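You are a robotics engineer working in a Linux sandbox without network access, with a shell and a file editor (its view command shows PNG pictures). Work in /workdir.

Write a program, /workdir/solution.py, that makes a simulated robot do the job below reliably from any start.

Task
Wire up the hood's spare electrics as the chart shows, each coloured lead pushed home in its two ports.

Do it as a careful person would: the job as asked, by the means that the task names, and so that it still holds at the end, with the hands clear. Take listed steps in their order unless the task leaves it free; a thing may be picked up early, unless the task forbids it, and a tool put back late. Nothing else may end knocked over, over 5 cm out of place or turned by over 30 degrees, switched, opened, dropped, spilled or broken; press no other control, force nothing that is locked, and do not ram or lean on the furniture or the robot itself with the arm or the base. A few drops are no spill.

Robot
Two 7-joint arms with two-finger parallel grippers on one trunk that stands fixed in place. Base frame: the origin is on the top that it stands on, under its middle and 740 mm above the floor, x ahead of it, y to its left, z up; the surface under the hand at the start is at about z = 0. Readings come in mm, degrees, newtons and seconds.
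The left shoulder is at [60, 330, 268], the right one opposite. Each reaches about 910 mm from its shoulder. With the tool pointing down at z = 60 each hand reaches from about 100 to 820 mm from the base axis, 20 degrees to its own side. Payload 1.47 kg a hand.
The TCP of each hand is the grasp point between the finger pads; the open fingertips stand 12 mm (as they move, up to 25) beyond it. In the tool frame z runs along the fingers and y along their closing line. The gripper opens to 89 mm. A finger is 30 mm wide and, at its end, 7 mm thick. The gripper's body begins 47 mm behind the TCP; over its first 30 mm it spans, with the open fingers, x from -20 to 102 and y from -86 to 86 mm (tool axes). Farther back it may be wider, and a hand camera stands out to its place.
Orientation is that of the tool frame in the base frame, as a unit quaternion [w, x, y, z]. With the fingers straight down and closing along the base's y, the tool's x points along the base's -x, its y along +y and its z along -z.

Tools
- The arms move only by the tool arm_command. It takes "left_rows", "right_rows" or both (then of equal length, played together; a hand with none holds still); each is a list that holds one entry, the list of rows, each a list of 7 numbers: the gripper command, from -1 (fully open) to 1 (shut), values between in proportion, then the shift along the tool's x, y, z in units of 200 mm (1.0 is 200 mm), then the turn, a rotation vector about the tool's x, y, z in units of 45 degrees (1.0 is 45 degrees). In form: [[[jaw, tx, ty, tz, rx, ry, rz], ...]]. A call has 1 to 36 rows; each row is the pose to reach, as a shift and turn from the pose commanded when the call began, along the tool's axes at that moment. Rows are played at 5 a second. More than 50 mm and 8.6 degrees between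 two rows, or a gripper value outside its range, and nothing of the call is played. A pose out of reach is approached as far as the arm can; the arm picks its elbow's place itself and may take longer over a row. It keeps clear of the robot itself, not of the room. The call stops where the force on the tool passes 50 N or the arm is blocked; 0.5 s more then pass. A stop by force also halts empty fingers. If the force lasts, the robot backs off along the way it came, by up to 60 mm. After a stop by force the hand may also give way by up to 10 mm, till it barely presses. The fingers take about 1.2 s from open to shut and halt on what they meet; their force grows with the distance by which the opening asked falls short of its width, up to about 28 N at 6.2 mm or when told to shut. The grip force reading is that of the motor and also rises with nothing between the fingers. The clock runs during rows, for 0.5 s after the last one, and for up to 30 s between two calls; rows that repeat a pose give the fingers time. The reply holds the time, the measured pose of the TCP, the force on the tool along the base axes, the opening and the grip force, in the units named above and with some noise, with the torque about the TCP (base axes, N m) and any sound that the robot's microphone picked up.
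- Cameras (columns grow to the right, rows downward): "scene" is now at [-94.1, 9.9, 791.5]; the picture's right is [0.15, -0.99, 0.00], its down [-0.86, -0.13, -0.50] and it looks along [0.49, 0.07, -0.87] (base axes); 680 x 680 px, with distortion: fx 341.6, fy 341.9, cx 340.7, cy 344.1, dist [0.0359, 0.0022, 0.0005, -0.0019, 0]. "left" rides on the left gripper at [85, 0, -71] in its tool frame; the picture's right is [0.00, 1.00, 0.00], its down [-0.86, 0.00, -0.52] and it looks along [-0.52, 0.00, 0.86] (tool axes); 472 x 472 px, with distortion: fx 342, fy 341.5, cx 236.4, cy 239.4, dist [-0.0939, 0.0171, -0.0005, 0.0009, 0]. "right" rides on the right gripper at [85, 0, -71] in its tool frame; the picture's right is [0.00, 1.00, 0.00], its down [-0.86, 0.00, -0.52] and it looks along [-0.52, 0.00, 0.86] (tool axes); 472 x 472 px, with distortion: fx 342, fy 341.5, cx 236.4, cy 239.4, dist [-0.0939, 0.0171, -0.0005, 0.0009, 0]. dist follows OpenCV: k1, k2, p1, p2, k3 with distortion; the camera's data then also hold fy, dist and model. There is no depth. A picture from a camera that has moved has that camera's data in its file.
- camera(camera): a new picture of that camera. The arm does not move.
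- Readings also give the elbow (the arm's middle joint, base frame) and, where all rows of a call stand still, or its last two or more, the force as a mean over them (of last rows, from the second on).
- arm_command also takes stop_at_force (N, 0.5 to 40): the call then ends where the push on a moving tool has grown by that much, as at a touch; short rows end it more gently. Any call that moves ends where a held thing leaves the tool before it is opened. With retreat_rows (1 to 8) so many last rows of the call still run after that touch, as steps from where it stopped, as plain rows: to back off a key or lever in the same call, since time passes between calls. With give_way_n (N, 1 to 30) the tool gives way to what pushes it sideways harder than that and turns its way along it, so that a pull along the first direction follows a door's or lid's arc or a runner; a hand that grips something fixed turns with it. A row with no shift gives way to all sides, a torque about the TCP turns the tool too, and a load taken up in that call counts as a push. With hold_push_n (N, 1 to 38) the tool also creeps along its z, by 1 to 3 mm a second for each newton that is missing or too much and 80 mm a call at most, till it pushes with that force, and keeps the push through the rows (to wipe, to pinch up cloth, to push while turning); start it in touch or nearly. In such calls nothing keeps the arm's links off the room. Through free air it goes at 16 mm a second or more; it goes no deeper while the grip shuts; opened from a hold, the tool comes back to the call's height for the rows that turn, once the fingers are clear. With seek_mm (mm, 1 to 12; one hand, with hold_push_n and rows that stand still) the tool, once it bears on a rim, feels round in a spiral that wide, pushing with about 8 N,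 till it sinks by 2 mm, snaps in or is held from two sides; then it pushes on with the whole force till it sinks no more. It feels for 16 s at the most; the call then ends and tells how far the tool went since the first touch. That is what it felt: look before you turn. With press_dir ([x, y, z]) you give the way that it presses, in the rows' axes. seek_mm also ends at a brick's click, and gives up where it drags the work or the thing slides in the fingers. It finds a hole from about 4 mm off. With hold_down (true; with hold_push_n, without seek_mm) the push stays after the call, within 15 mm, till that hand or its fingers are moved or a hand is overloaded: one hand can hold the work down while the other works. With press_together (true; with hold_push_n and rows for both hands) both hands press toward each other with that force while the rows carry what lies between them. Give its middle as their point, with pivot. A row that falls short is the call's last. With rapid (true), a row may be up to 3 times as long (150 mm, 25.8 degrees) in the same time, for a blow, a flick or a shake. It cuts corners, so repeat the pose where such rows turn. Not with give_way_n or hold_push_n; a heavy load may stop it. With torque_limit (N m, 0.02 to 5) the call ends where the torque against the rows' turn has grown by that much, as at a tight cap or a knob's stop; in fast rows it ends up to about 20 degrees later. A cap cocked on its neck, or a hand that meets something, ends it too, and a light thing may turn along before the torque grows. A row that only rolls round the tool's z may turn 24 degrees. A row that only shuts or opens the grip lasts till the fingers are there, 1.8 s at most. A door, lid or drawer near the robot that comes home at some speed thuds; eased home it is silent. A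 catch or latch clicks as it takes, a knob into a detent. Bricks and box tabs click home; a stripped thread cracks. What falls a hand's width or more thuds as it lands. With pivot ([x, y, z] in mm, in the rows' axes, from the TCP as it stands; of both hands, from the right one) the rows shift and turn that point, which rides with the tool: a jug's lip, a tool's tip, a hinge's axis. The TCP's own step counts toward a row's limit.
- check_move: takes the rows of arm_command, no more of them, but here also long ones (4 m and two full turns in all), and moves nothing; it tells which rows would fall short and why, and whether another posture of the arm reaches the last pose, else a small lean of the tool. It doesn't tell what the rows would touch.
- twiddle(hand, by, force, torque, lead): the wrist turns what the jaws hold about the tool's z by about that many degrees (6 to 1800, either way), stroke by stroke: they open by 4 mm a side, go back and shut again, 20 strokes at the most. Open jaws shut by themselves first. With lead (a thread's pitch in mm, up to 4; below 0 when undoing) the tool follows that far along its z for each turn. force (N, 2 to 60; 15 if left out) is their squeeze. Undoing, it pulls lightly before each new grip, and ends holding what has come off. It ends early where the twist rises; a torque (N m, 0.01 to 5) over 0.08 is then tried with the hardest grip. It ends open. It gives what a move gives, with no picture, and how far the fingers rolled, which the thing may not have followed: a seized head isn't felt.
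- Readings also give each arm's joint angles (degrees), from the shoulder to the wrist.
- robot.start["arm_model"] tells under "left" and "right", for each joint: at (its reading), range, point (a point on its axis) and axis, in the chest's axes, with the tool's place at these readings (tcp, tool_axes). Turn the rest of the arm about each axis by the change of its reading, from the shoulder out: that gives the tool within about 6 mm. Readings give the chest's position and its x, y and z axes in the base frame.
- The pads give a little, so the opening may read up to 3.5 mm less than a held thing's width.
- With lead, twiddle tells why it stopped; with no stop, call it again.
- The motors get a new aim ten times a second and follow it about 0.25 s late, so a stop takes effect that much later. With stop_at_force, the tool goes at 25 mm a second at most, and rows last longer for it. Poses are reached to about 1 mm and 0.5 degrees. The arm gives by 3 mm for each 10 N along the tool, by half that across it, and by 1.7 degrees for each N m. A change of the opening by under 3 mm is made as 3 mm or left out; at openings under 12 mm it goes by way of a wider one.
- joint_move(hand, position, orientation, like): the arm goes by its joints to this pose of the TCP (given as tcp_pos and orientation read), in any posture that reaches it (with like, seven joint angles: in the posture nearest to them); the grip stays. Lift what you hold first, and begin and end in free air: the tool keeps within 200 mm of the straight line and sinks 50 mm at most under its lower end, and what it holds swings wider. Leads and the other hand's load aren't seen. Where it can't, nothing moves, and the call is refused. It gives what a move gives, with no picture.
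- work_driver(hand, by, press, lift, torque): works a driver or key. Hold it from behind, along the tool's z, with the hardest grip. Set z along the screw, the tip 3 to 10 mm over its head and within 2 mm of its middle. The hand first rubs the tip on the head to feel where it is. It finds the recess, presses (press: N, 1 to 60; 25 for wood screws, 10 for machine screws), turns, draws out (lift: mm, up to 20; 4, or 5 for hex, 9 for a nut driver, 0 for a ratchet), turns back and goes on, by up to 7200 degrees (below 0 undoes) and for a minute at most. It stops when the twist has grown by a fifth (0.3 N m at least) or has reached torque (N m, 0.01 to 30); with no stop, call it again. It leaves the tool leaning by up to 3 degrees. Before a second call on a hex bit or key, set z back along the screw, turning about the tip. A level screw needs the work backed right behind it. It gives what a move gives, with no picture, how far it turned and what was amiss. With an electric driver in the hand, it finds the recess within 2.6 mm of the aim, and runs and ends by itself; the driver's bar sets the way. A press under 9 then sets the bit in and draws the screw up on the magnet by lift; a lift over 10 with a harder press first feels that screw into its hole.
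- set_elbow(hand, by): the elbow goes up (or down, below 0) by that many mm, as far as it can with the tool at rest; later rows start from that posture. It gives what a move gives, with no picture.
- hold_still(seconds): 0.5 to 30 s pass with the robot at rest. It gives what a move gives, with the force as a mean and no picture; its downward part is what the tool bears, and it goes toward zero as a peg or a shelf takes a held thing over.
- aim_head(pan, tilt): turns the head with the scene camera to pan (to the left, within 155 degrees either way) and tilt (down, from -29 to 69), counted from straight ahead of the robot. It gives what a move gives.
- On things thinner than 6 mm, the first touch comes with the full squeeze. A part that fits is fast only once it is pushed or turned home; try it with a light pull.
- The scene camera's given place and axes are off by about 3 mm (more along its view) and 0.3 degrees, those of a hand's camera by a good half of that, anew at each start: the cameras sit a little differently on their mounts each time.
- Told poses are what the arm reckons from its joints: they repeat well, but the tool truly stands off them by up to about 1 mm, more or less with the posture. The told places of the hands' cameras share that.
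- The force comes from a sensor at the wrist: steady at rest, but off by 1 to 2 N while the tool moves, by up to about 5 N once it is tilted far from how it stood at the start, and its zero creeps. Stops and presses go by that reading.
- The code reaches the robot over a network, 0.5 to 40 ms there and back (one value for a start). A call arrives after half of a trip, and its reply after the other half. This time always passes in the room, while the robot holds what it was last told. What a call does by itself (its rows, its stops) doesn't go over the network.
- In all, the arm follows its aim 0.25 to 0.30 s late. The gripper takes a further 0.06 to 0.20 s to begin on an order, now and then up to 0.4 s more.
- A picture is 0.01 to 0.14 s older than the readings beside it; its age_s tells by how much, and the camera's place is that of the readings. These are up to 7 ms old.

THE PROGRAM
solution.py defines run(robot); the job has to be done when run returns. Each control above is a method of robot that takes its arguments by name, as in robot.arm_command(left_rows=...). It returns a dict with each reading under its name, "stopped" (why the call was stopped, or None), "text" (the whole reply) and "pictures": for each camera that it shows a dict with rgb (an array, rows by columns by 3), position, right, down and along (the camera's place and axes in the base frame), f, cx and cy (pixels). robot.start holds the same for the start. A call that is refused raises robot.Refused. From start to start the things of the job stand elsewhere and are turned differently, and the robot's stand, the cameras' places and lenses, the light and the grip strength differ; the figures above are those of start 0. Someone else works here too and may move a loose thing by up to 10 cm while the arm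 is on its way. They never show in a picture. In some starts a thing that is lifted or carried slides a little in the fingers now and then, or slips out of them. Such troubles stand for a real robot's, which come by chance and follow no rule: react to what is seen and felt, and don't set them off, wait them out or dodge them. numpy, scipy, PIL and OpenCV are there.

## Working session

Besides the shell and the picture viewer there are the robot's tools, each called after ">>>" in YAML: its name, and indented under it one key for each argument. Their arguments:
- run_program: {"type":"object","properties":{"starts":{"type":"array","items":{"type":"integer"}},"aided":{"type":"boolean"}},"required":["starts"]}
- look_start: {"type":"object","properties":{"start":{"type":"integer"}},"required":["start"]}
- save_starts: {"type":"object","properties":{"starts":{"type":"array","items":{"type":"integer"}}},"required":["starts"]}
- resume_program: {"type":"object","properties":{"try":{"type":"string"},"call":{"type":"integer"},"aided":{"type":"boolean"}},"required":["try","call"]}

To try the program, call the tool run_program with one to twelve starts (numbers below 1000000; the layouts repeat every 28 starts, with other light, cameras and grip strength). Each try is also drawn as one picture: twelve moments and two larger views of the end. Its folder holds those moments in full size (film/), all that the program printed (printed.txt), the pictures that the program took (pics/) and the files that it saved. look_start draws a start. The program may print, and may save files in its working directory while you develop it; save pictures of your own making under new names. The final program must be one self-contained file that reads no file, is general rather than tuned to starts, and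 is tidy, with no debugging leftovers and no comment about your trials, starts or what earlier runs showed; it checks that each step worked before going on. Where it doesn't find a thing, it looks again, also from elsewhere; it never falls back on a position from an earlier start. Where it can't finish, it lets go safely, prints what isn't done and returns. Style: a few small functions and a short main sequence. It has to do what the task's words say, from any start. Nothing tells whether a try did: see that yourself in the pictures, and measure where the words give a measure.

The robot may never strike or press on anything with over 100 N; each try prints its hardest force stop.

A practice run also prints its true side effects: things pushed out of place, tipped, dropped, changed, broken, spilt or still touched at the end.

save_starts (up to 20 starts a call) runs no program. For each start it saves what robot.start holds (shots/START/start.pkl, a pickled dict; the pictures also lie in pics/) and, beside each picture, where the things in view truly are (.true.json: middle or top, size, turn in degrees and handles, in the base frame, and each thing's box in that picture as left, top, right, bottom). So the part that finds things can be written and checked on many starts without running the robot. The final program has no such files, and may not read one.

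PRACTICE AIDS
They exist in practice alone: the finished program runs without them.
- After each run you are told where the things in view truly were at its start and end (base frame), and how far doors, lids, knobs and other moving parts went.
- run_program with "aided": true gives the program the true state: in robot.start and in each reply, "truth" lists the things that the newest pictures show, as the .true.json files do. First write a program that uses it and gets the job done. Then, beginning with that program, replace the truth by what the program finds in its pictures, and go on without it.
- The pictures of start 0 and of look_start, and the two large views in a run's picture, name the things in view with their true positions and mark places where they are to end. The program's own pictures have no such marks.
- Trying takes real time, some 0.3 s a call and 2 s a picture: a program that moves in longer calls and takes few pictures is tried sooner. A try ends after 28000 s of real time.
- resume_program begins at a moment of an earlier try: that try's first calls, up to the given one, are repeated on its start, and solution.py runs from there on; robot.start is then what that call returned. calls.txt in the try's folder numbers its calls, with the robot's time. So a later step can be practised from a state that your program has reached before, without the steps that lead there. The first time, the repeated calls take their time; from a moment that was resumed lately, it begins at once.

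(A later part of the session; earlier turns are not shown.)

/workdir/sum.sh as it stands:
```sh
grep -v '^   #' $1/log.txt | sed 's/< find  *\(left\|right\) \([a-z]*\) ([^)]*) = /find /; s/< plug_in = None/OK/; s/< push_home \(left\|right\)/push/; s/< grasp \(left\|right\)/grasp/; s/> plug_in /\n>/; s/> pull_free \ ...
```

```bash
cd /workdir && sed -n 210,365p core.py
```

```text
    height, left = np.mgrid[30:-50:-1., 290:-290:-1.]
    view = sample(pic, pic['rgb'], board.at(218 + .342 * height, left, 275 + .94 * height), 0)
    paper = cv2.morphologyEx(cv2.blur(view, (3, 3)), cv2.MORPH_CLOSE, np.ones((41, 41))) + 1.
    ink = tone(cv2.blur(view, (3, 7)), paper)
    unlike = norm((ink[:, :, None] - tone(np.array(list(INKS.values())), 235.)) * (.7, 1, 1), axis=-1)
    _, colours, likeliest = min((reading(row, first, scale) for row in range(10, 70, 3) for first in range(30, 190)
                                 for scale in np.linspace(.525, .545, 5)), key=lambda r: r[0])
    if np.sum(colours != likeliest) <= 1:
        return {name: list(PORTS[colours == k]) for k, name in enumerate(INKS)}


# ---------------------------------------------------------------- the leads on the mat

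def mat_colour(rgb, known):
    """The bare mat's colour at every place of a view, under the light that falls there."""
    hue = tone(rgb, np.median(rgb[known], 0) + 1.)[..., 1:]
    plain = cv2.erode(np.float32(known & (norm(hue, axis=-1) < .25)), np.ones((3, 3)))[..., None]
    filled = soften(rgb * plain, 12) / (soften(plain, 12)[..., None] + 1e-9)
    return cv2.medianBlur(np.where(plain > 0, rgb, filled).astype(np.uint8), 41) + 1.


def lead_shares(rgb, mat):
    """For every pixel, how likely it shows each lead and not the mat."""
    tones = np.array(list(TONES.values()))
    ratios = 1.1 * np.exp(tones @ np.linalg.inv([[1 / 3, 1, 0], [1 / 3, -1, -1], [1 / 3, 0, 1]])) - .1
    expected = np.float32(mat[:, :, None] * ratios)
    expected = tone(expected / np.maximum(expected.max(-1, keepdims=True) / 255, 1), mat[:, :, None])
    seen, weights = tone(rgb, mat), np.float32((.5, 1, 1))
    unlike = norm((seen[:, :, None] - expected) * weights, axis=-1) / (.7 + norm(expected * weights, axis=-1))
    bare = norm((seen - np.clip(seen[..., :1], -.3, .1) * (1, 0, 0)) * weights, axis=-1) / .9
    odds = np.exp(-30 * np.dstack([unlike, bare]))
    return np.float32(odds / odds.sum(-1, keepdims=True))[..., :-1]


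class TopView:
    """A hand camera's picture laid flat at a height, a pixel to the millimetre, and sorted by colour."""

    def __init__(self, pic, board, height=PLUG_RADIUS):
        self.board, self.eye = board, board.local(pic['position'])
        rays = [(x, y, 1) for x in (-.72, .72) for y in (-.74, .08)] @ camera_axes(pic) @ board.axes.T
        corners = (self.eye + rays * (height - self.eye[2]) / rays[:, 2:])[:, :2]
        self.corner = corners.min(0)
        ahead, left = np.indices(np.ptp(corners, axis=0).astype(int)) + self.corner[:, None, None]
        points = board.at(ahead, left, height)
        column, row = np.moveaxis(project(pic, points), -1, 0)
        self.known = ((abs(row - 132) < 130) & (abs(column - 235.5) < 233) & (abs(left) < BENCH)
                      & ((ahead < -8) | (abs(left - 17) > 390)))
        self.rgb = sample(pic, soften(pic['rgb'], .7), points, 0)
        shares = lead_shares(self.rgb, mat_colour(self.rgb, self.known)) * self.known[..., None]
        self.leads = dict(zip(TONES, np.moveaxis(shares, -1, 0).copy()))
        self.things = shares.sum(-1) - self.leads['black']
        shaded = cv2.dilate(np.float32(cv2.blur(self.things, (9, 9)) > .8), np.ones((25, 25)))
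        self.leads['black'] *= 1 - .6 * shaded

    def at(self, image, points, outside=0.):
        cells = np.float32(self.board.local(points)[..., :2] - self.corner)
        return cv2.remap(image, cells[..., 1], cells[..., 0], cv2.INTER_LINEAR, borderValue=outside)

    def shows(self, points):
        return self.at(np.float32(self.known), points).min() > .5

    def plugs(self, colour):
        """The plugs of a colour that are wholly in view, the clearest first."""
        def misfit(x):
            return -np.sum(weight * self.at(image, Frame(x, x[2]).at(along, across)))

        along, across = np.mgrid[-34:18., -10:11.]
        beyond = abs(across) - np.interp(along, [-24, -23, -13, -12, 12, 13], [1.6, 2.6, 4.3, 6, 6, -9])
        weight = (beyond <= 0) / np.sum(beyond <= 0) - (beyond > 1) / np.sum(beyond > 1)
        image, found = soften(self.leads[colour], .8), []
        blobs = cv2.blur(image, (9, 9)) - cv2.blur(image, (31, 31))
        for _ in range(6):
            _, strength, _, cell = cv2.minMaxLoc(blobs)
            if strength < .3:
                break
            spot = self.board.at(*(self.corner + cell[::-1]))
            guesses = (np.r_[(spot + shift * heading(yaw))[:2], yaw]
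                       for yaw in range(0, 360, 10) for shift in range(-12, 13, 4))
            fit = polish(misfit, min(guesses, key=misfit), (2, 2, 5))
            plug = Plug(np.r_[fit.x[:2], 0], wrap(fit.x[2]), -fit.fun)
            cv2.circle(blobs, cell, 12, 0, -1)
            found += [plug] * int(plug.score > .45)
        found.sort(key=lambda plug: -plug.score)
        return [plug for k, plug in enumerate(found) if self.shows(Frame(*plug[:2]).at(along, across)[4:-2, 5:-5])
                and not any(np.all(abs(Frame(*other[:2]).local(plug.middle)[:2]) < (30, 9)) for other in found[:k])]

    def cord(self, colour, plug):
        """Frames along a plug's cord, 5 mm apart and facing the plug, as far as it can be followed."""
        image, turns = soften(self.leads[colour], 1), np.arange(-24, 25, 4.)
        frames = [Frame(plug.middle - 24 * heading(plug.yaw), plug.yaw)]
        while len(frames) < 30:
            fan = np.array([Frame(frames[-1].origin, frames[-1].yaw + turn).at(np.arange(-3, -20, -2.))
                            for turn in turns])
            support = self.at(image, fan).mean(1) - .002 * abs(turns)
            if support.max() < .12:
                break
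            yaw = frames[-1].yaw + turns[support.argmax()]
            frames.append(Frame(frames[-1].origin - 5 * heading(yaw), yaw))
        return frames

    def crowding(self, colour, grip, radius):
        """The area of cords and plugs in the way of the fingers round a thing of this colour and radius."""
        along, across = np.mgrid[-17:18., -20:21.]
        points = grip.at(along, across)
        others = self.at(self.things, points, .1) + self.at(self.leads['black'], points) * (abs(across) < radius - 1)
        own = self.at(self.leads[colour], points) * (abs(across) < (radius - 1 if colour == 'black' else radius + 3))
        return np.sum(np.maximum(others - own - .2, 0))


# ---------------------------------------------------------------- the arms

class Arm:
    """An arm's kinematics, to try out postures before the arm takes them."""

    def __init__(self, model, chest):
        self.rest, (self.low, self.high) = np.radians(model['at']), np.radians(model['range']).T
        self.points, self.tcp = np.add(model['point'], chest), np.add(model['tcp'], chest)
        self.axes = model['axis'] / norm(model['axis'], axis=1, keepdims=True)
        self.tool = np.transpose(model['tool_axes'])

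    def forward(self, angles):
        """The tool's place and axes, and each joint's place and axis."""
        turned, shift, joints = np.eye(3), np.zeros(3), []
        turns = Rotation.from_rotvec(self.axes * (angles - self.rest)[:, None]).as_matrix()
        for point, axis, turn in zip(self.points, self.axes, turns):
            joints.append((turned @ point + shift, turned @ axis))
            shift, turned = shift + turned @ (point - turn @ point), turned @ turn
        return turned @ self.tcp + shift, turned @ self.tool, *np.swapaxes(joints, 0, 1)

    def pose(self, angles):
        tcp, tool, _, _ = self.forward(angles)
        return tcp, Rotation.from_matrix(tool)

    def azimuth(self, point):
        """The first joint's angle that turns the arm toward a point."""
        return bearing(point - self.points[0]) * self.axes[0, 2]

    def follow(self, angles, poses, ease=(1,) * 7):
        """The postures that take the tool through poses with the least joint motion; None if out of reach."""
        postures = []
        for goal, facing in poses:
            for _ in range(30):
                tcp, tool, places, axes = self.forward(angles)
                error = np.r_[goal - tcp, 300 * Rotation.from_matrix(facing.as_matrix() @ tool.T).as_rotvec()]
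                if norm(error) < 1:
                    break
                jacobian, free = np.vstack([np.cross(axes, tcp - places).T, 300 * axes.T]), np.array(ease, float)
                for _ in range(2):
                    moving = jacobian * free
                    change = free * (moving.T @ np.linalg.solve(moving @ moving.T + 30 * np.eye(6), error))
                    free *= (angles + change > self.low) & (angles + change < self.high)
                angles = np.clip(angles + change / max(1, 3 * abs(change).max()), self.low, self.high)
            else:
                return None
            postures.append(angles)
        return postures
```

```bash
cd /workdir && sh sum.sh runs/011_start0 900; ls runs/011_start0 | head -20
```

```text
board [462.5  12.2   0. ] 0.35 ports [462.8   9.8   0. ] -0.17 1.0 
> blue find (view3 (-44,72 y2 s0.87))  cr 0  grasp F(-51,72 y2) 12 + push 135 -
> lay_back left F(-51,72 y2) < lay_back = None find (view4 (-41,73 y-14 s0.88))  cr 0  grasp F(-48,74 y-14) 12 + push 135 + OK 
> blue find (view5 (-44,36 y-19 s0.88))  cr 0  grasp F(-50,39 y-19) 12 + push 330 + OK 
> green find (view6 (-75,392 y-11 s0.89))  cr 0  grasp F(-82,394 y-11) 12 + push 300 + OK 
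> green find (view7 (-62,429 y30 s0.89))  cr 0  grasp F(-68,426 y30) 12 + push 45 + OK 
> brown find (view8 (-69,228 y-15 s0.76))  cr 140  pull view9 noplan grasp F(-203,265 y165) 3.20 - (-69,228 y-15 s0.76) find (view10 (-69,228 y-15 s0.77))  cr 139  pull view11 noplan grasp F(-203,265 y165) 3.20 - (-69,228 y-15 s0.77) find (view12 (-69,228 y-15 s0.77))  cr 138  pull view13 noplan grasp F(-203,265 y165) 3.20 - (-69,228 y-15 s0.77) find (view14 (-69,228 y-15 s0.76))  cr 138  pull view15 noplan grasp F(-203,264 y169) 3.20 - (-69,228 y-15 s0.76) find (view16 (-69,228 y-15 s0.77))  cr 140  pull view17 noplan grasp F(-203,265 y169) 3.20 - (-69,228 y-15 s0.77) find (view18 (-69,228 y-15 s0.77))  cr 137  pull view19 noplan grasp F(-203,265 y165) 3.20 - (-69,228 y-15 s0.77) find (view20 (-69,228 y-15 s0.77))  cr 140  pull view21 noplan grasp F(-203,265 y165) 3.20 - (-69,228 y-15 s0.77) find (view22 (-69,228 y-15 s0.77))  cr 137  pull view23 grasp F(-203,264 y-11) 3.20 - (-69,228 y
> purple find (view24 (-129,292 y-23 s0.87))  cr 1  grasp F(-135,295 y-23) 12 + push 235 + OK 
> purple find (view25 (-143,255 y-20 s0.88))  cr 80  pull view26 noplans (-143,255 y-20 s0.88) find (view27 (-143,255 y-21 s0.88))  cr 78  pull view28 noplans (-143,255 y-21 s0.88) find (view29 (-143,255 y-21 s0.88))  cr 77  pull view30 noplans (-143,255 y-21 s0.88) find (view31 (-143,255 y-20 s0.88))  cr 75  pull view32 noplans (-143,255 y-20 s0.88) find (view33 (-143,255 y-21 s0.88))  cr 77  pull view34 noplans (-143,255 y-21 s0.88) find (view35 (-143,255 y-21 s0.88))  cr 78  pull view36 noplans (-143,255 y-21 s0.88) find (view37 (-143,255 y-21 s0.88))  cr 76  pull view38 noplans (-143,255 y-21 s0.88) find (view39 (-143,255 y-21 s0.88))  cr 79  pull view40 noplans (-143,255 y-21 s0.88) < plug_in STUCK a purple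 plug would not go in 
> pink find (view41 (-136,123 y-36 s0.88))  cr 10  grasp F(-142,127 y-36) 12 + push 75 + OK 
> pink find (view43 (-144,29 y-62 s0.89))  cr 49  pull view44 grasp F(-165,68 y-66) 3.20 + (-209,59 y0 s0) find (view46 (-203,46 y-38 s0.88))  cr 6  grasp F(-209,50 y-38) 12 + push 205 + OK ports [465.3   9.9   0. ] 0.09 0.875 
> red find (view51 (-49,-31 y-4 s0.85))  cr 41  pull view52 grasp F(-178,-25 y-0) 3.20 + (-99,44 y0 s0) find (view55 (-110,-3 y-24 s0.87))  cr 266  pull view56 grasp F(-242,38 y-16) 3.20 - (-110,-3 y-24 s0.87) find (view57 (-110,-4 y-21 s0.87))  cr 246  pull view58 grasp F(-239,32 y-13) 3.20 + (-160,-34 y0 s0) find (view60 (-163,-12 y16 s0.85))  cr 38  pull view61 grasp F(-205,-23 y12) 3.20 + (-213,-57 y0 s0) find (view62 (-175,14 y5 s0.85))  cr 36  pull view63 grasp F(-259,10 y1) 3.20 - (-175,14 y5 s0.85) find (view64 (-174,14 y4 s0.85))  cr 40  pull view65 grasp F(-308,15 y-12) 3.20 - (-174,14 y4 s0.85) find (view66 (-175,14 y4 s0.85))  cr 40  pull view67 grasp F(-249,10 y0) 3.20 + (-225,44 y0 s0) find (view69 (-211,-58 y-13 s0.85))  cr 38  pull view70 noplan grasp F(-343,-33 y175) 3.20 - (-211,-58 y-13 s0.85) < plug_in STUCK a red plug would not go in 
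> orange find (view71 (-60,-249 y12 s0.82))  cr 56  pull view72 grasp F(-191,-275 y16) 3.20 - (-60,-249 y12 s0.82) find (view73 (-60,-249 y12 s0.83))  cr 52  pull view74 grasp F(-191,-275 y16) 3.20 - (-60,-249 y12 s0.83) find (view75 (-60,-249 y12 s0.83))  cr 53  pull view76 grasp F(-192,-275 y12) 3.20 - (-60,-249 y12 s0.83) find (view77 (-60,-249 y12 s0.83))  cr 54  pull view78 grasp F(-192,-275 y16) 3.20 - (-60,-249 y12 s0.83) find (view79 (-60,-249 y12 s0.82))  cr 54  pull view80 grasp F(-191,-275 y16) 3.20 - (-60,-249 y12 s0.82) find (view81 (-60,-249 y12 s0.83))  cr 53  pull view82 grasp F(-192,-275 y16) 3.20 - (-60,-249 y12 s0.83) find (view83 (-60,-249 y12 s0.83))  cr 54  pull view84 grasp F(-191,-275 y16) 3.20 - (-60,-249 y12 s0.83) find (view85 (-60,-249 y12 s0.83))  cr 53  pull view86 grasp F(-191,-275 y16) 3.20 - (-60,-249 y12 s0.83) < plug_in STUCK a orange plug would not go 
> white find (view87 (-87,-77 y9 s0.72))  cr 0  grasp F(-94,-78 y9) 12 + push -45 + OK 
> white find (view88 (-52,-122 y-16 s0.72))  cr 0  grasp F(-59,-120 y-16) 12 + push -205 + OK 
> yellow find (view89 (-77,-153 y-6 s0.84))  cr 42  pull view90 grasp F(-210,-137 y-6) 3.20 - (-77,-153 y-6 s0.84) find (view91 (-77,-153 y-5 s0.84))  cr 39  pull view92 grasp F(-210,-139 y-5) 3.20 - (-77,-153 y-5 s0.84) find (view93 (-77,-153 y-5 s0.84))  cr 41  pull view94 grasp F(-210,-141 y-5) 3.20 - (-77,-153 y-5 s0.84) find (view95 (-77,-153 y-4 s0.84))  cr 40  pull view96 grasp F(-211,-142 y-4) 3.20 + (-127,-228 y0 s0) find (view98 (-133,-181 y17 s0.74))  cr 316  pull view99 grasp F(-263,-212 y13) 3.20 - (-133,-181 y17 s0.74) find (view100 (-133,-181 y17 s0.74))  cr 319  pull view101 grasp F(-263,-212 y13) 3.20 - (-133,-181 y17 s0.74) find (view102 (-133,-181 y17 s0.74))  cr 314  pull view103 grasp F(-263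,-212 y13) 3.20 - (-133,-181 y17 s0.74) find (view104 (-132,-181 y16 s0.74))  cr 315  pull view105 grasp F(-263,-212 y12) 3.20 - (-132,-181 y16 s0.74) < plug_in STUCK a yellow plu
> black find (view106 (-153,-253 y4 s0.65))  cr 125  pull view107 grasp F(-227,-258 y4) 3.20 + (-218,-163 y0 s0) find (view108 (-173,-283 y-15 s0.70))  cr 124  pull view109 noplans grasp F(-241,-268 y173) 3.20 - (-173,-283 y-15 s0.70) find (view110 (-173,-283 y-15 s0.70))  cr 130  pull view111 noplans grasp F(-240,-268 y173) 3.20 - (-173,-283 y-15 s0.70) find (view112 (-173,-283 y-14 s0.71))  cr 128  pull view113 noplans grasp F(-240,-268 y174) 3.20 - (-173,-283 y-14 s0.71) find (view114 (-173,-283 y-14 s0.68))  cr 124  pull view115 noplans grasp F(-240,-268 y174) 3.20 - (-173,-283 y-14 s0.68) find (view116 (-173,-283 y-15 s0.68))  cr 125  pull view117 noplans grasp F(-240,-268 y173) 3.20 - (-173,-283 y-15 s0.68) find (view118 (-173,-283 y-14 s0.69))  cr 126  pull view119 noplans grasp F(-241,-268 y174) 3.20 - (-173,-283 y-14 s0.69) find (view120 (-173,-283 y-14 s0.70))  cr 125  pull vie
calls.txt
film
film.png
log.txt
pics
printed.txt
solution.py
view001.pkl
view002.pkl
view003.pkl
view004.pkl
view005.pkl
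view006.pkl
view007.pkl
view008.pkl
view009.pkl
view010.pkl
view011.pkl
view012.pkl
view013.pkl
```

```bash
cd /workdir && sed -n 365,395p core.py; python lv.py both 0:8,25,51,71; sed -n 1,60p runs/011_start0/log.txt | cut -c1-220
```

```text
        return postures

    def postures(self, pose):
        """Upright postures for a pose: the wrist straight or folded over, and wound either way."""
        azimuth = self.azimuth(pose[0])
        for twist, bend in ((0, 50), (172, -50), (-172, -50)):
            _, tool, _, axes = self.forward(np.radians([azimuth, 10, 0, 120, twist, bend, 0]))
            roll = wrap((bearing(pose[1].apply((0, 1, 0))) - bearing(tool[:, 1])) * np.sign(axes[6, 2]))
            for winding in (roll - 360, roll, roll + 360):
                if abs(winding) < 210:
                    seed = np.radians([azimuth, 10, 0, 120, twist, bend, np.clip(winding, -170, 170)])
                    yield from self.follow(seed, [pose], (1, 1, .4, 1, .3, 1, 1)) or []

    def strain(self, postures, board):
        """How awkward postures are: above 1, the arm comes too near the wall, the chart or the robot."""
        tcp, tool, places, _ = map(np.array, zip(*map(self.forward, postures)))
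        base, elbow = self.points[0], places[:, 3]
        parts = np.array([*np.linspace(elbow, places[:, 5], 4), places[:, 6], tcp, tcp + tool @ (70, 0, -70)])
        radii = np.array([105, 90, 75, 65, 55, 30, 40])[:, None]
        ahead, left, up = np.moveaxis(board.local(parts), -1, 0)
        gaps = np.array([left + BENCH, np.maximum(110 + .36 * up - ahead, abs(left) - 300),
                         norm(parts[..., :2], axis=-1) + 0, norm((parts - base * (1, -1, 1))[..., :2], axis=-1) - 50]) - radii
        own = norm((parts[-2:] - base)[..., :2], axis=-1) - 110
        sideways = np.cross(UP, tcp - base)
        swing = abs(np.sum((elbow - base) * sideways, -1)) / norm(sideways, axis=-1)
        return max(1 - min(gaps.min(), own.min()) / 60, swing.max() / 290)


class Hand:
    """One arm with its gripper and camera, working at a board."""

board [462.5  12.2   0. ] 0.35
   #1 t2 R joint [-155.7, -195.2, 282.5] y-8 w88.8 F[0, 0, 0] j[-38, -1, -1, 77, -141] el-413 
   #2 t9 R joint [-155.4, -194.7, 282.6] y48 w88.8 F[0, 0, 0] j[-38, 3, 2, 77, 161] el-399 
   #3 t10 R joint [-150.4, -420.0, 300.2] y0 w88.8 F[0, 0, 0] j[-43, 1, 1, 82, 161] el-285 
   #5 t13 L joint [-90.6, -0.4, 380.0] y0 w88.8 F[-1, 0, 0] j[-24, 8, -38, 59, -105] el374 
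   #8 t16 L joint [-74.8, 70.1, 124.8] y0 w88.8 F[0, -1, 0] j[-10, 6, -42, 23, -102] el315 
   #11 t19 L joint [-145.0, 188.0, 282.9] y49 w88.8 F[0, 0, -1] j[-38, -1, 0, 77, -103] el387 
   #12 t24 L joint [-134.2, 223.3, 279.8] y-10 w88.8 F[0, 0, 0] j[-7, -6, 171, -72, 21] el316 
   #13 t26 L joint [-75.1, 290.0, 124.8] y0 w88.8 F[0, 0, 0] j[-11, 1, 165, -21, 25] el320 
ports [462.8   9.8   0. ] -0.17 1.0
   #16 t29 L joint [-151.9, 380.1, 289.7] y-0 w88.8 F[0, 0, 0] j[-16, -32, 171, -73, -1] el363 
   #19 t34 L joint [-151.8, 110.2, 290.2] y0 w88.8 F[0, 0, 0] j[8, 94, 171, -74, 50] el312 
> plug_in  blue
   #22 t39 L joint [-25.2, 72.6, 170.1] y-0 w88.8 F[0, 0, 0] j[30, 18, 170, -64, 41] el238 
< find  left blue (330.00 135.00) = (view3 Plug(-44,72 y2 s0.87))
  crowding 0 fits True
   #25 t42 L joint [-51.6, 72.6, 169.9] y2 w88.8 F[0, 0, 0] j[25, 18, 171, -61, 45] el241 
   #27 t44 L arm_c3 [-51.6, 71.8, 44.4] y2 w22.0 F[0, 0, 0] j[37, 28, 157, -47, 57] el236 
   #28 t46 L arm_c7 [-51.6, 72.0, 26.0] y2 w22.0 F[0, 0, 0] j[39, 27, 156, -45, 58] el232 
   #29 t47 L arm_c1 [-51.6, 72.0, 26.0] y2 w12.0 F[0, 0, 0] j[39, 27, 156, -45, 58] el232 
< grasp left F(-51,72 y2) 12.00 = True
   #30 t49 L arm_c9 [-38.2, 135.1, 61.8] y-0 w12.0 F[0, 0, 0] j[32, 30, 158, -46, 46] el276 
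   #31 t53 L arm_c17 [-20.9, 134.5, 62.3] y-0 w12.0 F[-16, 1, 5] j[36, 30, 158, -50, 45] el276 
   #32 t70 L arm_c1 [-20.4, 134.8, 62.4] y1 w12.0 F[-8, 14, -3] j[35, 32, 159, -48, 43] el287 the left tool went since the first touch: [0.5, 0.3, 0.1]
< push_home left 135.00 = False
> lay_back left F(-51,72 y2)
   #33 t71 L arm_c4 [-47.0, 125.9, 65.6] y-0 w12.0 F[0, 0, 0] j[31, 34, 161, -44, 44] el288 
   #34 t73 L arm_c7 [-51.2, 71.7, 44.0] y2 w12.0 F[0, 0, 0] j[38, 33, 153, -48, 60] el244 
   #35 t75 L arm_c6 [-50.8, 72.1, 26.9] y2 w12.0 F[0, 0, 0] j[40, 32, 152, -46, 61] el241 
   #36 t76 L arm_c1 [-50.8, 72.1, 26.8] y2 w21.6 F[0, 0, 0] j[40, 32, 152, -46, 61] el241 
   #37 t77 L arm_c4 [-51.4, 72.3, 170.4] y2 w21.6 F[0, 0, 0] j[29, 40, 160, -63, 54] el265 
< lay_back = None
   #38 t78 L joint [-26.4, 72.1, 170.1] y0 w21.6 F[0, 0, 0] j[30, 20, 169, -64, 42] el239 
< find  left blue (330.00 135.00) = (view4 Plug(-41,73 y-14 s0.88))
  crowding 0 fits True
   #41 t82 L joint [-48.1, 74.8, 170.0] y-14 w21.6 F[0, 0, 0] j[26, 20, 170, -62, 29] el243 
   #43 t84 L arm_c3 [-48.2, 74.1, 43.4] y-13 w21.6 F[0, -1, 0] j[38, 28, 157, -47, 41] el238 
   #44 t86 L arm_c7 [-47.9, 74.6, 26.0] y-13 w21.6 F[0, 0, 0] j[39, 27, 156, -45, 42] el234 
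   #45 t87 L arm_c1 [-47.9, 74.6, 26.0] y-13 w11.6 F[0, 0, 0] j[39, 27, 156, -45, 42] el234 
< grasp left F(-48,74 y-14) 12.00 = True
   #46 t89 L arm_c9 [-38.1, 135.1, 61.9] y-0 w11.6 F[0, -1, 0] j[32, 29, 159, -46, 45] el274 
   #47 t93 L arm_c17 [-17.6, 134.5, 62.3] y-0 w11.6 F[-8, 0, 3] j[36, 29, 158, -49, 44] el275 heard: snap
< push_home left 135.00 = True
   #48 t94 L arm_c1 [-17.5, 134.5, 62.3] y-0 w21.6 F[0, -1, 0] j[36, 29, 159, -49, 44] el275 
   #49 t96 L arm_c3 [-14.5, 135.3, 170.2] y-0 w21.6 F[0, 0, 0] j[28, 34, 163, -63, 40] el286 
< plug_in = None
> plug_in  blue
   #50 t97 L joint [-25.1, 36.3, 169.6] y-0 w21.6 F[0, -1, 0] j[34, 20, 168, -67, 46] el218 
< find  left blue (330.00) = (view5 Plug(-44,36 y-19 s0.88))
  crowding 0 fits True
   #53 t100 L joint [-50.9, 38.9, 169.9] y-19 w21.6 F[0, -1, 0] j[29, 20, 169, -64, 28] el223 
   #55 t102 L arm_c3 [-50.0, 38.7, 44.4] y-19 w21.6 F[0, -1, 0] j[41, 28, 156, -49, 39] el217 
   #56 t104 L arm_c7 [-50.0, 38.7, 25.5] y-19 w21.6 F[0, 0, 0] j[43, 27, 155, -47, 40] el213 
   #57 t105 L arm_c1 [-50.0, 38.7, 25.4] y-19 w12.0 F[0, 0, 0] j[43, 27, 155, -47, 40] el213 
< grasp left F(-50,39 y-19) 12.00 = True
   #58 t109 L arm_c18 [-38.1, 329.8, 61.6] y-0 w12.0 F[0, -1, 0] j[24, 25, 165, -42, 13] el356 
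   #59 t113 L arm_c16 [-20.8, 329.3, 62.3] y-0 w12.0 F[-15, -1, 5] j[28, 29, 161, -45, 16] el367 
   #60 t120 L arm_c1 [-16.5, 330.0, 61.9] y-1 w12.0 F[-1, -1, 0] j[30, 30, 161, -46, 15] el372 the left tool went since the first touch: [4.2, 0.5, -0.6] | heard: snap | stopped in row 1 (left hand): it sank and bears ag
< push_home left 330.00 = True
   #61 t121 L arm_c1 [-16.5, 330.0, 61.9] y-1 w21.6 F[0, 0, 0] j[30, 30, 161, -46, 15] el372 
```

View /workdir/v/a.png

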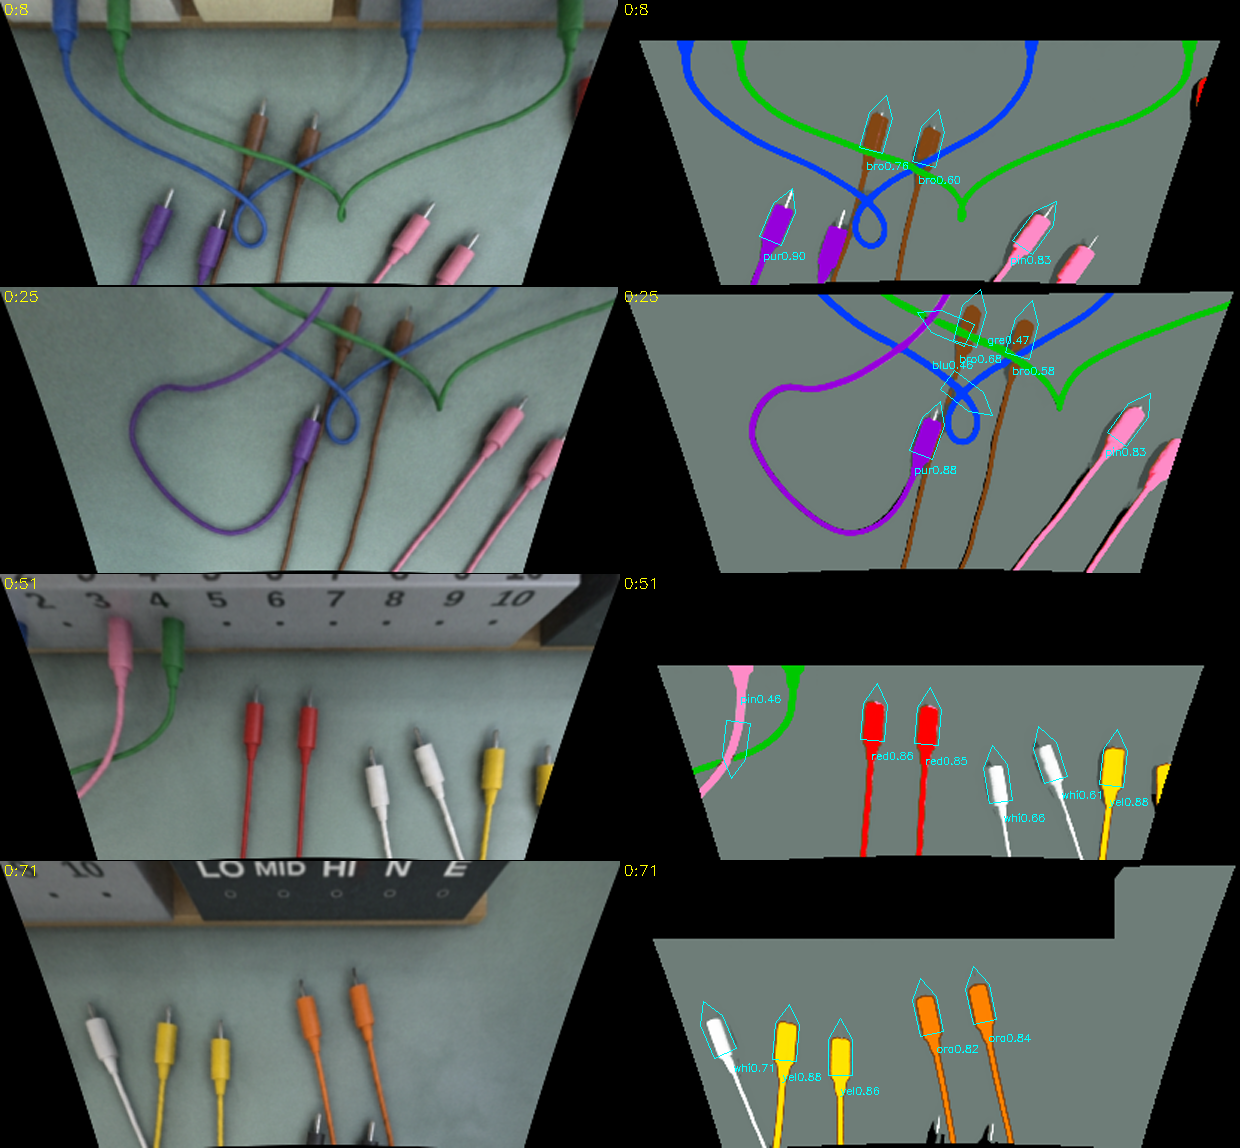

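```bash
cd /workdir && for s in 0 5 18 21 6 2; do echo == $s; grep -B4 'grasp.*3.20 = False' runs/011_start$s/log.txt | grep -E 'arm_c(1|7) .*w' | grep -v 'w2[12]' | awk '{print $5,$6,$7,$9}' | uniq -f2 | head -12 | tr '\n' ';'; echo; done; grep -h -B5 'grasp.*3.20 = True' runs/011_start*/log.txt | grep arm_c1 | awk '{print $9}' | sort | uniq -c; grep -h 'stopped' runs/011_start*/log.txt | grep -v 'it sank' | cut -c1-250 | head -40
```

```text
== 0
[-242.6, 37.3, 26.5] w1.5;[-258.9, 10.5, 26.3] w2.0;[-307.4, 15.1, 25.9] w2.0;[-342.7, -32.8, 26.2] w2.0;[-209.8, -137.0, 25.8] w2.0;[-210.3, -139.0, 26.3] w2.0;[-210.1, -140.3, 26.1] w1.5;[-264.1, -211.9, 26.3] w1.5;[-263.3, -212.5, 25.9] w2.0;[-263.4, -211.6, 26.1] w1.5;
== 5
[-186.2, 292.0, 25.8] w5.6;[-185.7, 291.9, 26.0] w6.0;[-187.1, 291.8, 25.8] w5.6;[-186.7, 291.9, 25.6] w5.6;[-163.8, 171.4, 25.7] w18.9;[-164.7, 169.4, 25.3] w17.6;[-220.3, -328.1, 26.1] w2.0;[-220.3, -328.5, 26.2] w1.6;[-234.9, -329.8, 26.4] w1.6;[-234.5, -330.2, 27.3] w0.0;[-233.9, -330.9, 26.2] w1.6;[-326.5, -36.4, 26.2] w2.0;
== 18
[-206.8, 172.8, 25.9] w2.0;[-275.9, 103.3, 25.9] w1.5;[-271.8, 104.4, 26.7] w0.8;[-272.1, 104.3, 26.1] w1.5;[-267.2, 106.1, 25.8] w2.0;[-267.8, 106.9, 26.0] w2.0;[-267.2, 107.4, 26.3] w2.0;[-119.6, 77.7, 26.1] w2.0;[-237.4, 217.5, 26.3] w1.5;[-232.4, 218.8, 26.9] w1.2;
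== 21

== 6
[-246.0, 225.2, 26.0] w5.3;[-192.6, 193.3, 26.0] w1.9;[-194.3, 192.3, 26.3] w1.6;[-177.0, -87.0, 26.4] w1.6;[-225.0, 15.2, 26.5] w1.2;[-279.0, -74.2, 25.9] w1.9;[-278.4, -75.6, 25.8] w1.9;[-283.1, -77.4, 26.4] w1.6;[-216.6, -332.2, 26.3] w1.6;[-217.1, -332.0, 25.9] w1.9;[-219.0, -371.6, 25.7] w1.9;[-260.8, -364.6, 26.4] w1.6;
== 2
[-104.8, -8.4, 25.4] w5.2;[-158.9, -45.0, 25.6] w5.2;[-368.2, 83.7, 26.0] w1.9;[-273.0, -390.4, 26.1] w1.9;[-272.8, -391.1, 25.8] w1.9;[-273.1, -390.5, 26.2] w1.9;[-273.1, -389.2, 27.3] w0.0;[-271.4, -396.9, 25.8] w1.9;[-272.3, -396.5, 26.1] w1.9;
      2 w2.1
      6 w2.2
      9 w2.3
      5 w2.4
      9 w2.5
     11 w2.8
     14 w2.9
     13 w3.0
   #98 t194 L arm_c7 [-202.1, 265.4, 28.0] y164 w21.6 F[0, -1, 2] j[-12, -103, 151, -26, -145] el346 stopped in row 7 (left hand): the force on the tool changed by as much as was asked; the commanded pose now li
   #110 t215 L arm_c7 [-202.8, 265.3, 28.1] y165 w21.6 F[-1, -1, 4] j[-12, -103, 153, -26, -147] el343 stopped in row 7 (left hand): the force on the tool changed by as much as was asked; the commanded pose now li
   #122 t236 L arm_c7 [-202.5, 264.9, 28.3] y165 w21.6 F[0, -1, 2] j[-12, -103, 152, -26, -145] el347 stopped in row 7 (left hand): the force on the tool changed by as much as was asked; the commanded pose now li
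   #134 t256 L arm_c7 [-202.9, 265.4, 28.4] y169 w21.6 F[0, 0, 2] j[-23, -89, 132, -32, -117] el392 stopped in row 7 (left hand): the force on the tool changed by as much as was asked; the commanded pose now li
   #146 t277 L arm_c7 [-202.7, 265.2, 28.4] y169 w21.6 F[0, 0, 3] j[-23, -89, 132, -32, -117] el392 stopped in row 7 (left hand): the force on the tool changed by as much as was asked; the commanded pose now li
   #158 t298 L arm_c7 [-202.2, 265.3, 28.2] y165 w21.6 F[0, 0, 2] j[-12, -103, 152, -26, -145] el346 stopped in row 7 (left hand): the force on the tool changed by as much as was asked; the commanded pose now li
   #170 t318 L arm_c7 [-202.0, 265.4, 28.2] y165 w21.6 F[0, -1, 3] j[-12, -104, 153, -26, -147] el343 stopped in row 7 (left hand): the force on the tool changed by as much as was asked; the commanded pose now li
   #182 t337 L arm_c7 [-203.2, 264.6, 28.2] y-11 w21.6 F[0, -1, 2] j[-20, -92, 137, -30, 57] el379 stopped in row 7 (left hand): the force on the tool changed by as much as was asked; the commanded pose now li
   #452 t765 R arm_c7 [-190.9, -274.5, 34.7] y16 w22.0 F[0, 1, 0] j[-12, -112, 156, -28, 30] el-357 stopped in row 6 (right hand): the force on the tool changed by as much as was asked; the commanded pose now l
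   #464 t780 R arm_c7 [-191.1, -274.4, 34.5] y16 w22.0 F[0, 0, 1] j[-12, -112, 156, -28, 30] el-358 stopped in row 6 (right hand): the force on the tool changed by as much as was asked; the commanded pose now l
   #476 t797 R arm_c7 [-191.8, -274.8, 34.1] y12 w22.0 F[0, 0, 1] j[-12, -111, 156, -28, 34] el-357 stopped in row 6 (right hand): the force on the tool changed by as much as was asked; the commanded pose now l
   #488 t813 R arm_c7 [-192.2, -274.6, 34.3] y16 w22.0 F[0, 0, 2] j[-11, -112, 157, -28, 29] el-356 stopped in row 6 (right hand): the force on the tool changed by as much as was asked; the commanded pose now l
   #500 t829 R arm_c7 [-191.0, -274.5, 34.6] y16 w22.0 F[-1, 0, 1] j[-12, -112, 156, -28, 30] el-358 stopped in row 6 (right hand): the force on the tool changed by as much as was asked; the commanded pose now l
   #512 t845 R arm_c7 [-192.2, -274.5, 34.6] y16 w22.0 F[0, 0, 1] j[-11, -112, 157, -28, 30] el-357 stopped in row 6 (right hand): the force on the tool changed by as much as was asked; the commanded pose now l
   #524 t861 R arm_c7 [-191.2, -275.3, 34.7] y16 w22.0 F[0, 0, 0] j[-12, -111, 156, -28, 30] el-357 stopped in row 6 (right hand): the force on the tool changed by as much as was asked; the commanded pose now l
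   #536 t877 R arm_c7 [-191.9, -274.6, 34.6] y16 w22.0 F[0, 0, 2] j[-12, -111, 156, -28, 30] el-358 stopped in row 6 (right hand): the force on the tool changed by as much as was asked; the commanded pose now l
   #563 t936 R arm_c3 [-16.4, -205.2, 97.6] y-0 w21.6 F[0, 0, 0] j[30, 35, 159, -52, 38] el-331 stops so far: 1, the hardest at 50 N | stopped in row 3 (right hand): the force on the tool passed its limit at 50 N (the readings are from after the
   #695 t1140 R arm_c7 [-241.4, -268.2, 28.4] y173 w21.6 F[-1, 0, 3] j[-2, -87, 175, -23, -143] el-324 stops so far: 1, the hardest at 50 N | stopped in row 7 (right hand): the force on the tool changed by as much as was asked; the commanded pose now
   #707 t1159 R arm_c7 [-241.1, -267.7, 28.4] y173 w21.6 F[-1, 1, 3] j[-2, -88, 174, -23, -142] el-326 stops so far: 1, the hardest at 50 N | stopped in row 7 (right hand): the force on the tool changed by as much as was asked; the commanded pose now
   #722 t1186 R arm_c7 [-239.8, -267.7, 28.6] y174 w21.6 F[0, 0, 2] j[-22, 78, -134, -30, 151] el-228 stops so far: 1, the hardest at 50 N | stopped in row 7 (right hand): the force on the tool changed by as much as was asked; the commanded pose now 
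   #734 t1206 R arm_c7 [-240.1, -267.6, 28.3] y173 w21.6 F[0, 1, 3] j[-22, 79, -134, -30, 151] el-228 stops so far: 1, the hardest at 50 N | stopped in row 7 (right hand): the force on the tool changed by as much as was asked; the commanded pose now 
   #747 t1226 R arm_c7 [-239.4, -267.7, 28.3] y173 w21.6 F[0, 0, 2] j[-22, 78, -134, -30, 150] el-230 stops so far: 1, the hardest at 50 N | stopped in row 7 (right hand): the force on the tool changed by as much as was asked; the commanded pose now 
   #759 t1245 R arm_c7 [-240.2, -268.0, 28.5] y174 w21.6 F[0, 0, 2] j[-22, 78, -133, -30, 149] el-227 stops so far: 1, the hardest at 50 N | stopped in row 7 (right hand): the force on the tool changed by as much as was asked; the commanded pose now 
   #771 t1265 R arm_c7 [-239.8, -267.9, 28.4] y174 w21.6 F[0, 0, 2] j[-20, 78, -136, -29, 152] el-235 stops so far: 1, the hardest at 50 N | stopped in row 7 (right hand): the force on the tool changed by as much as was asked; the commanded pose now 
   #306 t462 R joint [-39.6, -238.4, 98.7] y108 w89.2 F[0, 0, 2] j[11, -45, -15, 61, 79] el-108 stops so far: 1, the hardest at 50 N | stopped (right hand): the force on the tool passed its limit at 50 N (the readings are from after the stop); t
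   #115 t192 L arm_c17 [-144.9, 79.4, 36.1] y0 w3.0 F[0, 0, 1] j[12, 3, -2, 30, -126] el331 stopped in row 17 (left hand): the force on the tool changed by as much as was asked; the commanded pose now l
   #196 t317 L arm_c36 [-267.9, 103.8, 42.1] y97 w3.0 F[3, 0, 0] j[-1, 10, 0, 26, -16] el377 stopped in row 26 (left hand): the force on the tool changed by as much as was asked; the commanded pose now l
   #210 t342 L arm_c36 [-294.0, 49.0, 42.8] y-45 w2.2 F[4, 1, 0] j[42, 81, -60, 50, -108] el403 stopped in row 28 (left hand): the force on the tool changed by as much as was asked; the commanded pose now l
   #229 t374 L arm_c36 [-316.9, 118.5, 42.8] y-61 w2.2 F[3, 0, 0] j[23, 49, 149, -37, 46] el304 stopped in row 22 (left hand): the force on the tool changed by as much as was asked; the commanded pose now l
   #314 t545 L arm_c16 [-31.0, 359.7, 62.6] y-0 w11.5 F[0, 0, 0] j[27, 29, 162, -44, 27] el434 stopped in row 12 (left hand): the force on the tool changed by as much as was asked; the commanded pose now l
   #362 t675 L arm_c16 [-29.7, 359.9, 61.5] y-0 w11.8 F[0, 0, 0] j[27, 29, 161, -44, 27] el435 stopped in row 12 (left hand): the force on the tool changed by as much as was asked; the commanded pose now l
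   #403 t750 R arm_c25 [-132.3, -263.9, 36.6] y0 w3.0 F[0, 0, 2] j[-13, -21, -12, 24, -176] el-266 stopped in row 25 (right hand): the force on the tool changed by as much as was asked; the commanded pose now 
   #442 t815 R arm_c23 [-177.4, -283.9, 26.2] y-178 w3.0 F[0, 1, 0] j[-16, 112, -147, -28, 129] el-203 stopped in row 1 (right hand): the force on the tool changed by as much as was asked; the commanded pose now l
   #645 t1122 R arm_c7 [-132.0, -309.6, 28.5] y-1 w21.5 F[0, 1, 2] j[24, -61, -141, -34, -56] el-197 stopped in row 7 (right hand): the force on the tool changed by as much as was asked; the commanded pose now l
   #93 t156 L arm_c36 [-248.2, 183.1, 41.7] y34 w2.3 F[5, 1, 0] j[11, -55, -162, -29, 63] el279 stopped in row 22 (left hand): the force on the tool changed by as much as was asked; the commanded pose now l
   #111 t182 L arm_c7 [-147.1, 269.2, 28.6] y-110 w22.4 F[0, 0, 1] j[23, -61, -141, -34, -132] el254 stopped in row 7 (left hand): the force on the tool changed by as much as was asked; the commanded pose now li
   #123 t200 L arm_c7 [-147.2, 268.3, 28.5] y-109 w22.1 F[0, 0, 1] j[23, -62, -141, -34, -131] el252 stopped in row 7 (left hand): the force on the tool changed by as much as was asked; the commanded pose now li
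   #135 t219 L arm_c7 [-147.6, 268.2, 28.6] y-109 w22.1 F[0, 0, 2] j[23, -61, -141, -34, -131] el252 stopped in row 7 (left hand): the force on the tool changed by as much as was asked; the commanded pose now li
   #147 t237 L arm_c7 [-148.2, 268.1, 28.6] y-112 w22.1 F[0, 0, 2] j[23, -62, -141, -34, -134] el253 stopped in row 7 (left hand): the force on the tool changed by as much as was asked; the commanded pose now li
   #159 t255 L arm_c7 [-146.5, 272.6, 28.3] y-108 w22.4 F[0, 0, 1] j[22, -58, -144, -33, -127] el263 stopped in row 7 (left hand): the force on the tool changed by as much as was asked; the commanded pose now li
```

```bash
cd /workdir
for s in 5 21; do echo == $s; sh sum.sh runs/011_start$s 330; done; grep -n -B6 -A2 '#306' runs/011_start5/log.txt | cut -c1-200
```

```text
== 5
board [468.1 -39.6   0. ] 0.42 ports [465.6 -39.1   0. ] 0.16 1.0 
> blue find (view3 (-67,81 y-20 s0.86))  cr 1  grasp F(-74,83 y-20) 12 + push 135 + OK 
> blue find (view4 (-77,43 y-12 s0.86))  cr 1  grasp F(-84,45 y-12) 12 + push 330 + OK 
> brown find (view5 (-69,222 y-10 s0.83))  cr 2  grasp F(-76,223 y-10) 12 + push 105 + OK 
> brown find (view6 (-58,189 y11 s0.79))  cr 17  pull view7 grasp F(-140,171 y11) 3.20 + (-108,114 y0 s0) find (view9 (-124,198 y154 s0.46))  cr 101 fits False pull view10 (-124,198 y154 s0.46) find (view12 (-178,183 y167 s0.79))  cr 131  pull view13 grasp F(-126,171 y171) 3.20 - (-178,183 y167 s0.79) find (view14 (-189,185 y156
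> green find (view18 (-79,373 y-16 s0.89))  cr 1  grasp F(-86,375 y-16) 12 + push 300 + OK 
> green find (view19 (-63,411 y25 s0.88))  cr 0  grasp F(-69,408 y25) 12 + push 45 + OK 
> purple find (view20 (-97,299 y-0 s0.67))  cr 169  pull view21 grasp F(-136,299 y-0) 3.20 - (-97,299 y-0 s0.67) find (view22 (-96,301 y-0 s0.60))  cr 154  pull view23 grasp F(-140,301 y-0) 3.20 + (-146,331 y0 s0) find (view24 (-103,266 y2 s0.62))  cr 221  pull view25 grasp F(-152,264 y6) 3.20 + (-153,296 y0 s0) find (view27 (-1
> pink find (view37 (-150,207 y73 s0.57))  cr 20  pull view38 grasp F(-163,171 y61) 3.20 - (-150,207 y73 s0.57) find (view39 (-150,205 y70 s0.58))  cr 19  pull view40 grasp F(-166,170 y54) 3.20 - (-150,205 y70 s0.58) find (view42 (-174,132 y55 s0.55))  cr 197  pull view43 (-174,132 y55 s0.55) find (view44 (-174,133 y56 s0.55))  
> yellow find (view58 (-64,-178 y10 s0.82))  cr 33  pull view59 grasp F(-147,-185 y-2) 3.20 - (-64,-178 y10 s0.82) find (view60 (-64,-178 y10 s0.82))  cr 31  pull view61 grasp F(-112,-185 y2) 3.20 + (-114,-268 y0 s0) find (view63 (-92,-227 y32 s0.85))  cr 52  pull view64 noplan grasp F(-221,-328 y-140) 3.20 - (-92,-227 y32 s0.85
> white find (view75 (-99,-105 y9 s0.47))  cr 2  grasp F(-105,-106 y9) 12 + push -45 + OK 
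> white find (view77 (-83,-143 y-27 s0.55))  cr 4  grasp F(-90,-140 y-27) 12 + push -205 + OK 
> red find (view78 (-99,-24 y19 s0.84))  cr 31  pull view79 grasp F(-155,-42 y15) 3.20 + (-149,-9 y0 s0) find (view80 (-100,-58 y10 s0.69))  cr 88  pull view81 grasp F(-154,-68 y10) 3.20 + (-195,-43 y0 s0) find (view83 (-193,-46 y1 s0.85))  cr 30  pull view84 grasp F(-326,-36 y-15) 3.20 - (-193,-46 y1 s0.85) find (view85 (-186,-
> orange find (view95 (-134,-343 y26 s0.84))  cr 64  pull view96 noplans grasp F(-173,-363 y26) 3.20 + (-184,-328 y0 s0) find (view97 (-172,-326 y26 s0.84))  cr 60  pull view98 noplan grasp F(-258,-376 y-142) 3.20 - (-172,-326 y26 s0.84) find (view99 (-118,-376 y25 s0.84))  cr 64  pull view100 noplan grasp F(-250,-444 y-143) 3.2
> black find (view111 (-167,-230 y-4 s0.75))  cr 0  grasp F(-174,-229 y-4) 12 + push -295 + OK 
> black find (view112 (-149,-176 y65 s0.82))  cr 0  grasp F(-152,-182 y65) 12 + push -75 + OK real 1691 s 
== 21
board [464.4 -35.7   0. ] 0.57 ports [465.3 -40.7   0. ] -0.05 1.0 
> blue find (view3 (-52,104 y-36 s0.89))  cr 0  grasp F(-57,108 y-36) 12 + push 135 + OK 
> blue find (view4 (-57,67 y-42 s0.88))  cr 1  grasp F(-62,72 y-42) 12 + push 330 + OK 
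> pink find (view5 (-55,191 y-15 s0.88))  cr 31  pull view6 grasp F(-181,235 y-11) 3.20 + (-120,131 y0 s0) find (view8 (-98,156 y10 s0.88))  cr 13  grasp F(-105,155 y10) 12 + push 205 + OK 
> pink find (view10 (-86,234 y27 s0.80))  cr 208  pull view11 grasp F(-189,161 y67) 3.20 + (-181,234 y0 s0) find (view14 (-190,175 y-114 s0.89))  cr 97  pull view15 grasp F(-147,270 y-110) 3.20 - (-190,175 y-114 s0.89) find (view16 (-191,174 y-113 s0.90))  cr 95  pull view17 grasp F(-148,269 y-109) 3.20 - (-191,174 y-113 s0.90) 
> purple find (view28 (-82,310 y-20 s0.88))  cr 0  grasp F(-89,312 y-20) 12 + push 235 -
> lay_back left F(-89,312 y-20) < lay_back = None find (view29 (-79,314 y-10 s0.88))  cr 0  grasp F(-86,315 y-10) 12 + push 235 + OK 
> purple find (view30 (-35,274 y34 s0.88))  cr 64 fits False pull view31 grasp F(-76,247 y34) 3.20 - (-35,274 y34 s0.88) find (view32 (-31,274 y34 s0.87))  cr 18 fits False pull view33 grasp F(-150,254 y-14) 3.20 - (-31,274 y34 s0.87) find (view34 (-31,274 y34 s0.88))  cr 17 fits False pull view35 grasp F(-149,254 y-14) 3.20 - (
> green find (view46 (-94,363 y-15 s0.88))  cr 1  grasp F(-101,365 y-15) 12 + push 300 + OK 
> green find (view47 (-78,401 y26 s0.88))  cr 0  grasp F(-84,398 y26) 12 + push 45 + OK 
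> brown find (view48 (-151,155 y36 s0.71))  cr 147  pull view49 grasp F(-208,117 y32) 3.20 + (-216,200 y0 s0) find (view50 (-166,181 y-25 s0.71))  cr 260  pull view51 grasp F(-222,211 y-33) 3.20 + (-216,106 y0 s0) find (view53 (-216,110 y8 s0.84))  cr 242  pull view54 grasp F(-299,96 y12) 3.20 + (-266,155 y0 s0) find (view56 (-2
> brown find (view59 (-254,165 y99 s0.88))  cr 8  grasp F(-253,158 y99) 12 + push 360 -
> lay_back left F(-253,158 y99) < lay_back = None find (view60 (-277,162 y116 s0.86))  cr 0  grasp F(-274,156 y116) 12 + push 360 + OK ports [467.3 -39.6   0. ] -0.34 0.9375 
> orange find (view65 (-9,-379 y-29 s0.85))  cr 54 fits False pull view66 grasp F(-138,-305 y-29) 3.20 - (-9,-379 y-29 s0.85) find (view67 (-9,-379 y-29 s0.86))  cr 46 fits False pull view68 grasp F(-138,-305 y-29) 3.20 - (-9,-379 y-29 s0.86) find (view69 (-9,-379 y-29 s0.85))  cr 48 fits False pull view70 grasp F(-138,-305 y-25
> yellow find (view81 (-65,-217 y-4 s0.85))  cr 48  pull view82 noplan grasp F(-199,-212 y-180) 3.20 + (-115,-247 y0 s0) find (view83 (-107,-186 y9 s0.84))  cr 48  pull view84 noplan grasp F(-146,-192 y-171) 3.20 + (-217,-276 y0 s0) find (view86 (-156,-281 y-4 s0.88))  cr 173  pull view87 noplan grasp F(-204,-277 y172) 3.20 - (-
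> red find (view98 (-71,-62 y9 s0.85))  cr 48  pull view99 grasp F(-202,-87 y13) 3.20 + (-121,-2 y0 s0) find (view101 (-126,-29 y-19 s0.81))  cr 323  pull view102 grasp F(-258,27 y-31) 3.20 + (-176,-74 y0 s0) find (view103 (-176,-45 y21 s0.74))  cr 307  pull view104 grasp F(-309,-100 y21) 3.20 + (-226,-15 y0 s0) find (view106 (-
> black find (view116 (-77,-290 y8 s0.65))  cr 0  grasp F(-84,-291 y8) 12 + push -295 + OK 
> black find (view117 (-63,-249 y-0 s0.60))  cr 0  grasp F(-70,-249 y-0) 12 + push -75 + OK 
> white find (view118 (-81,-139 y5 s0.70))  cr 0  grasp F(-88,-140 y5) 12 + push -205 + OK 
> white find (view119 (-61,-89 y19 s0.48))  cr 40  pull view120 grasp F(-98,-102 y19) 3.20 - (-61,-89 y19 s0.48) find (view121 (-61,-89 y20 s0.46))  cr 37  pull view122 grasp F(-98,-102 y20) 3.20 - (-61,-89 y20 s0.46) find (view127 (-61,-89 y19 s0.46))  cr 34  pull view128 grasp F(-97,-102 y19) 3.20 - (-61,-89 y19 s0.46) find (v
```

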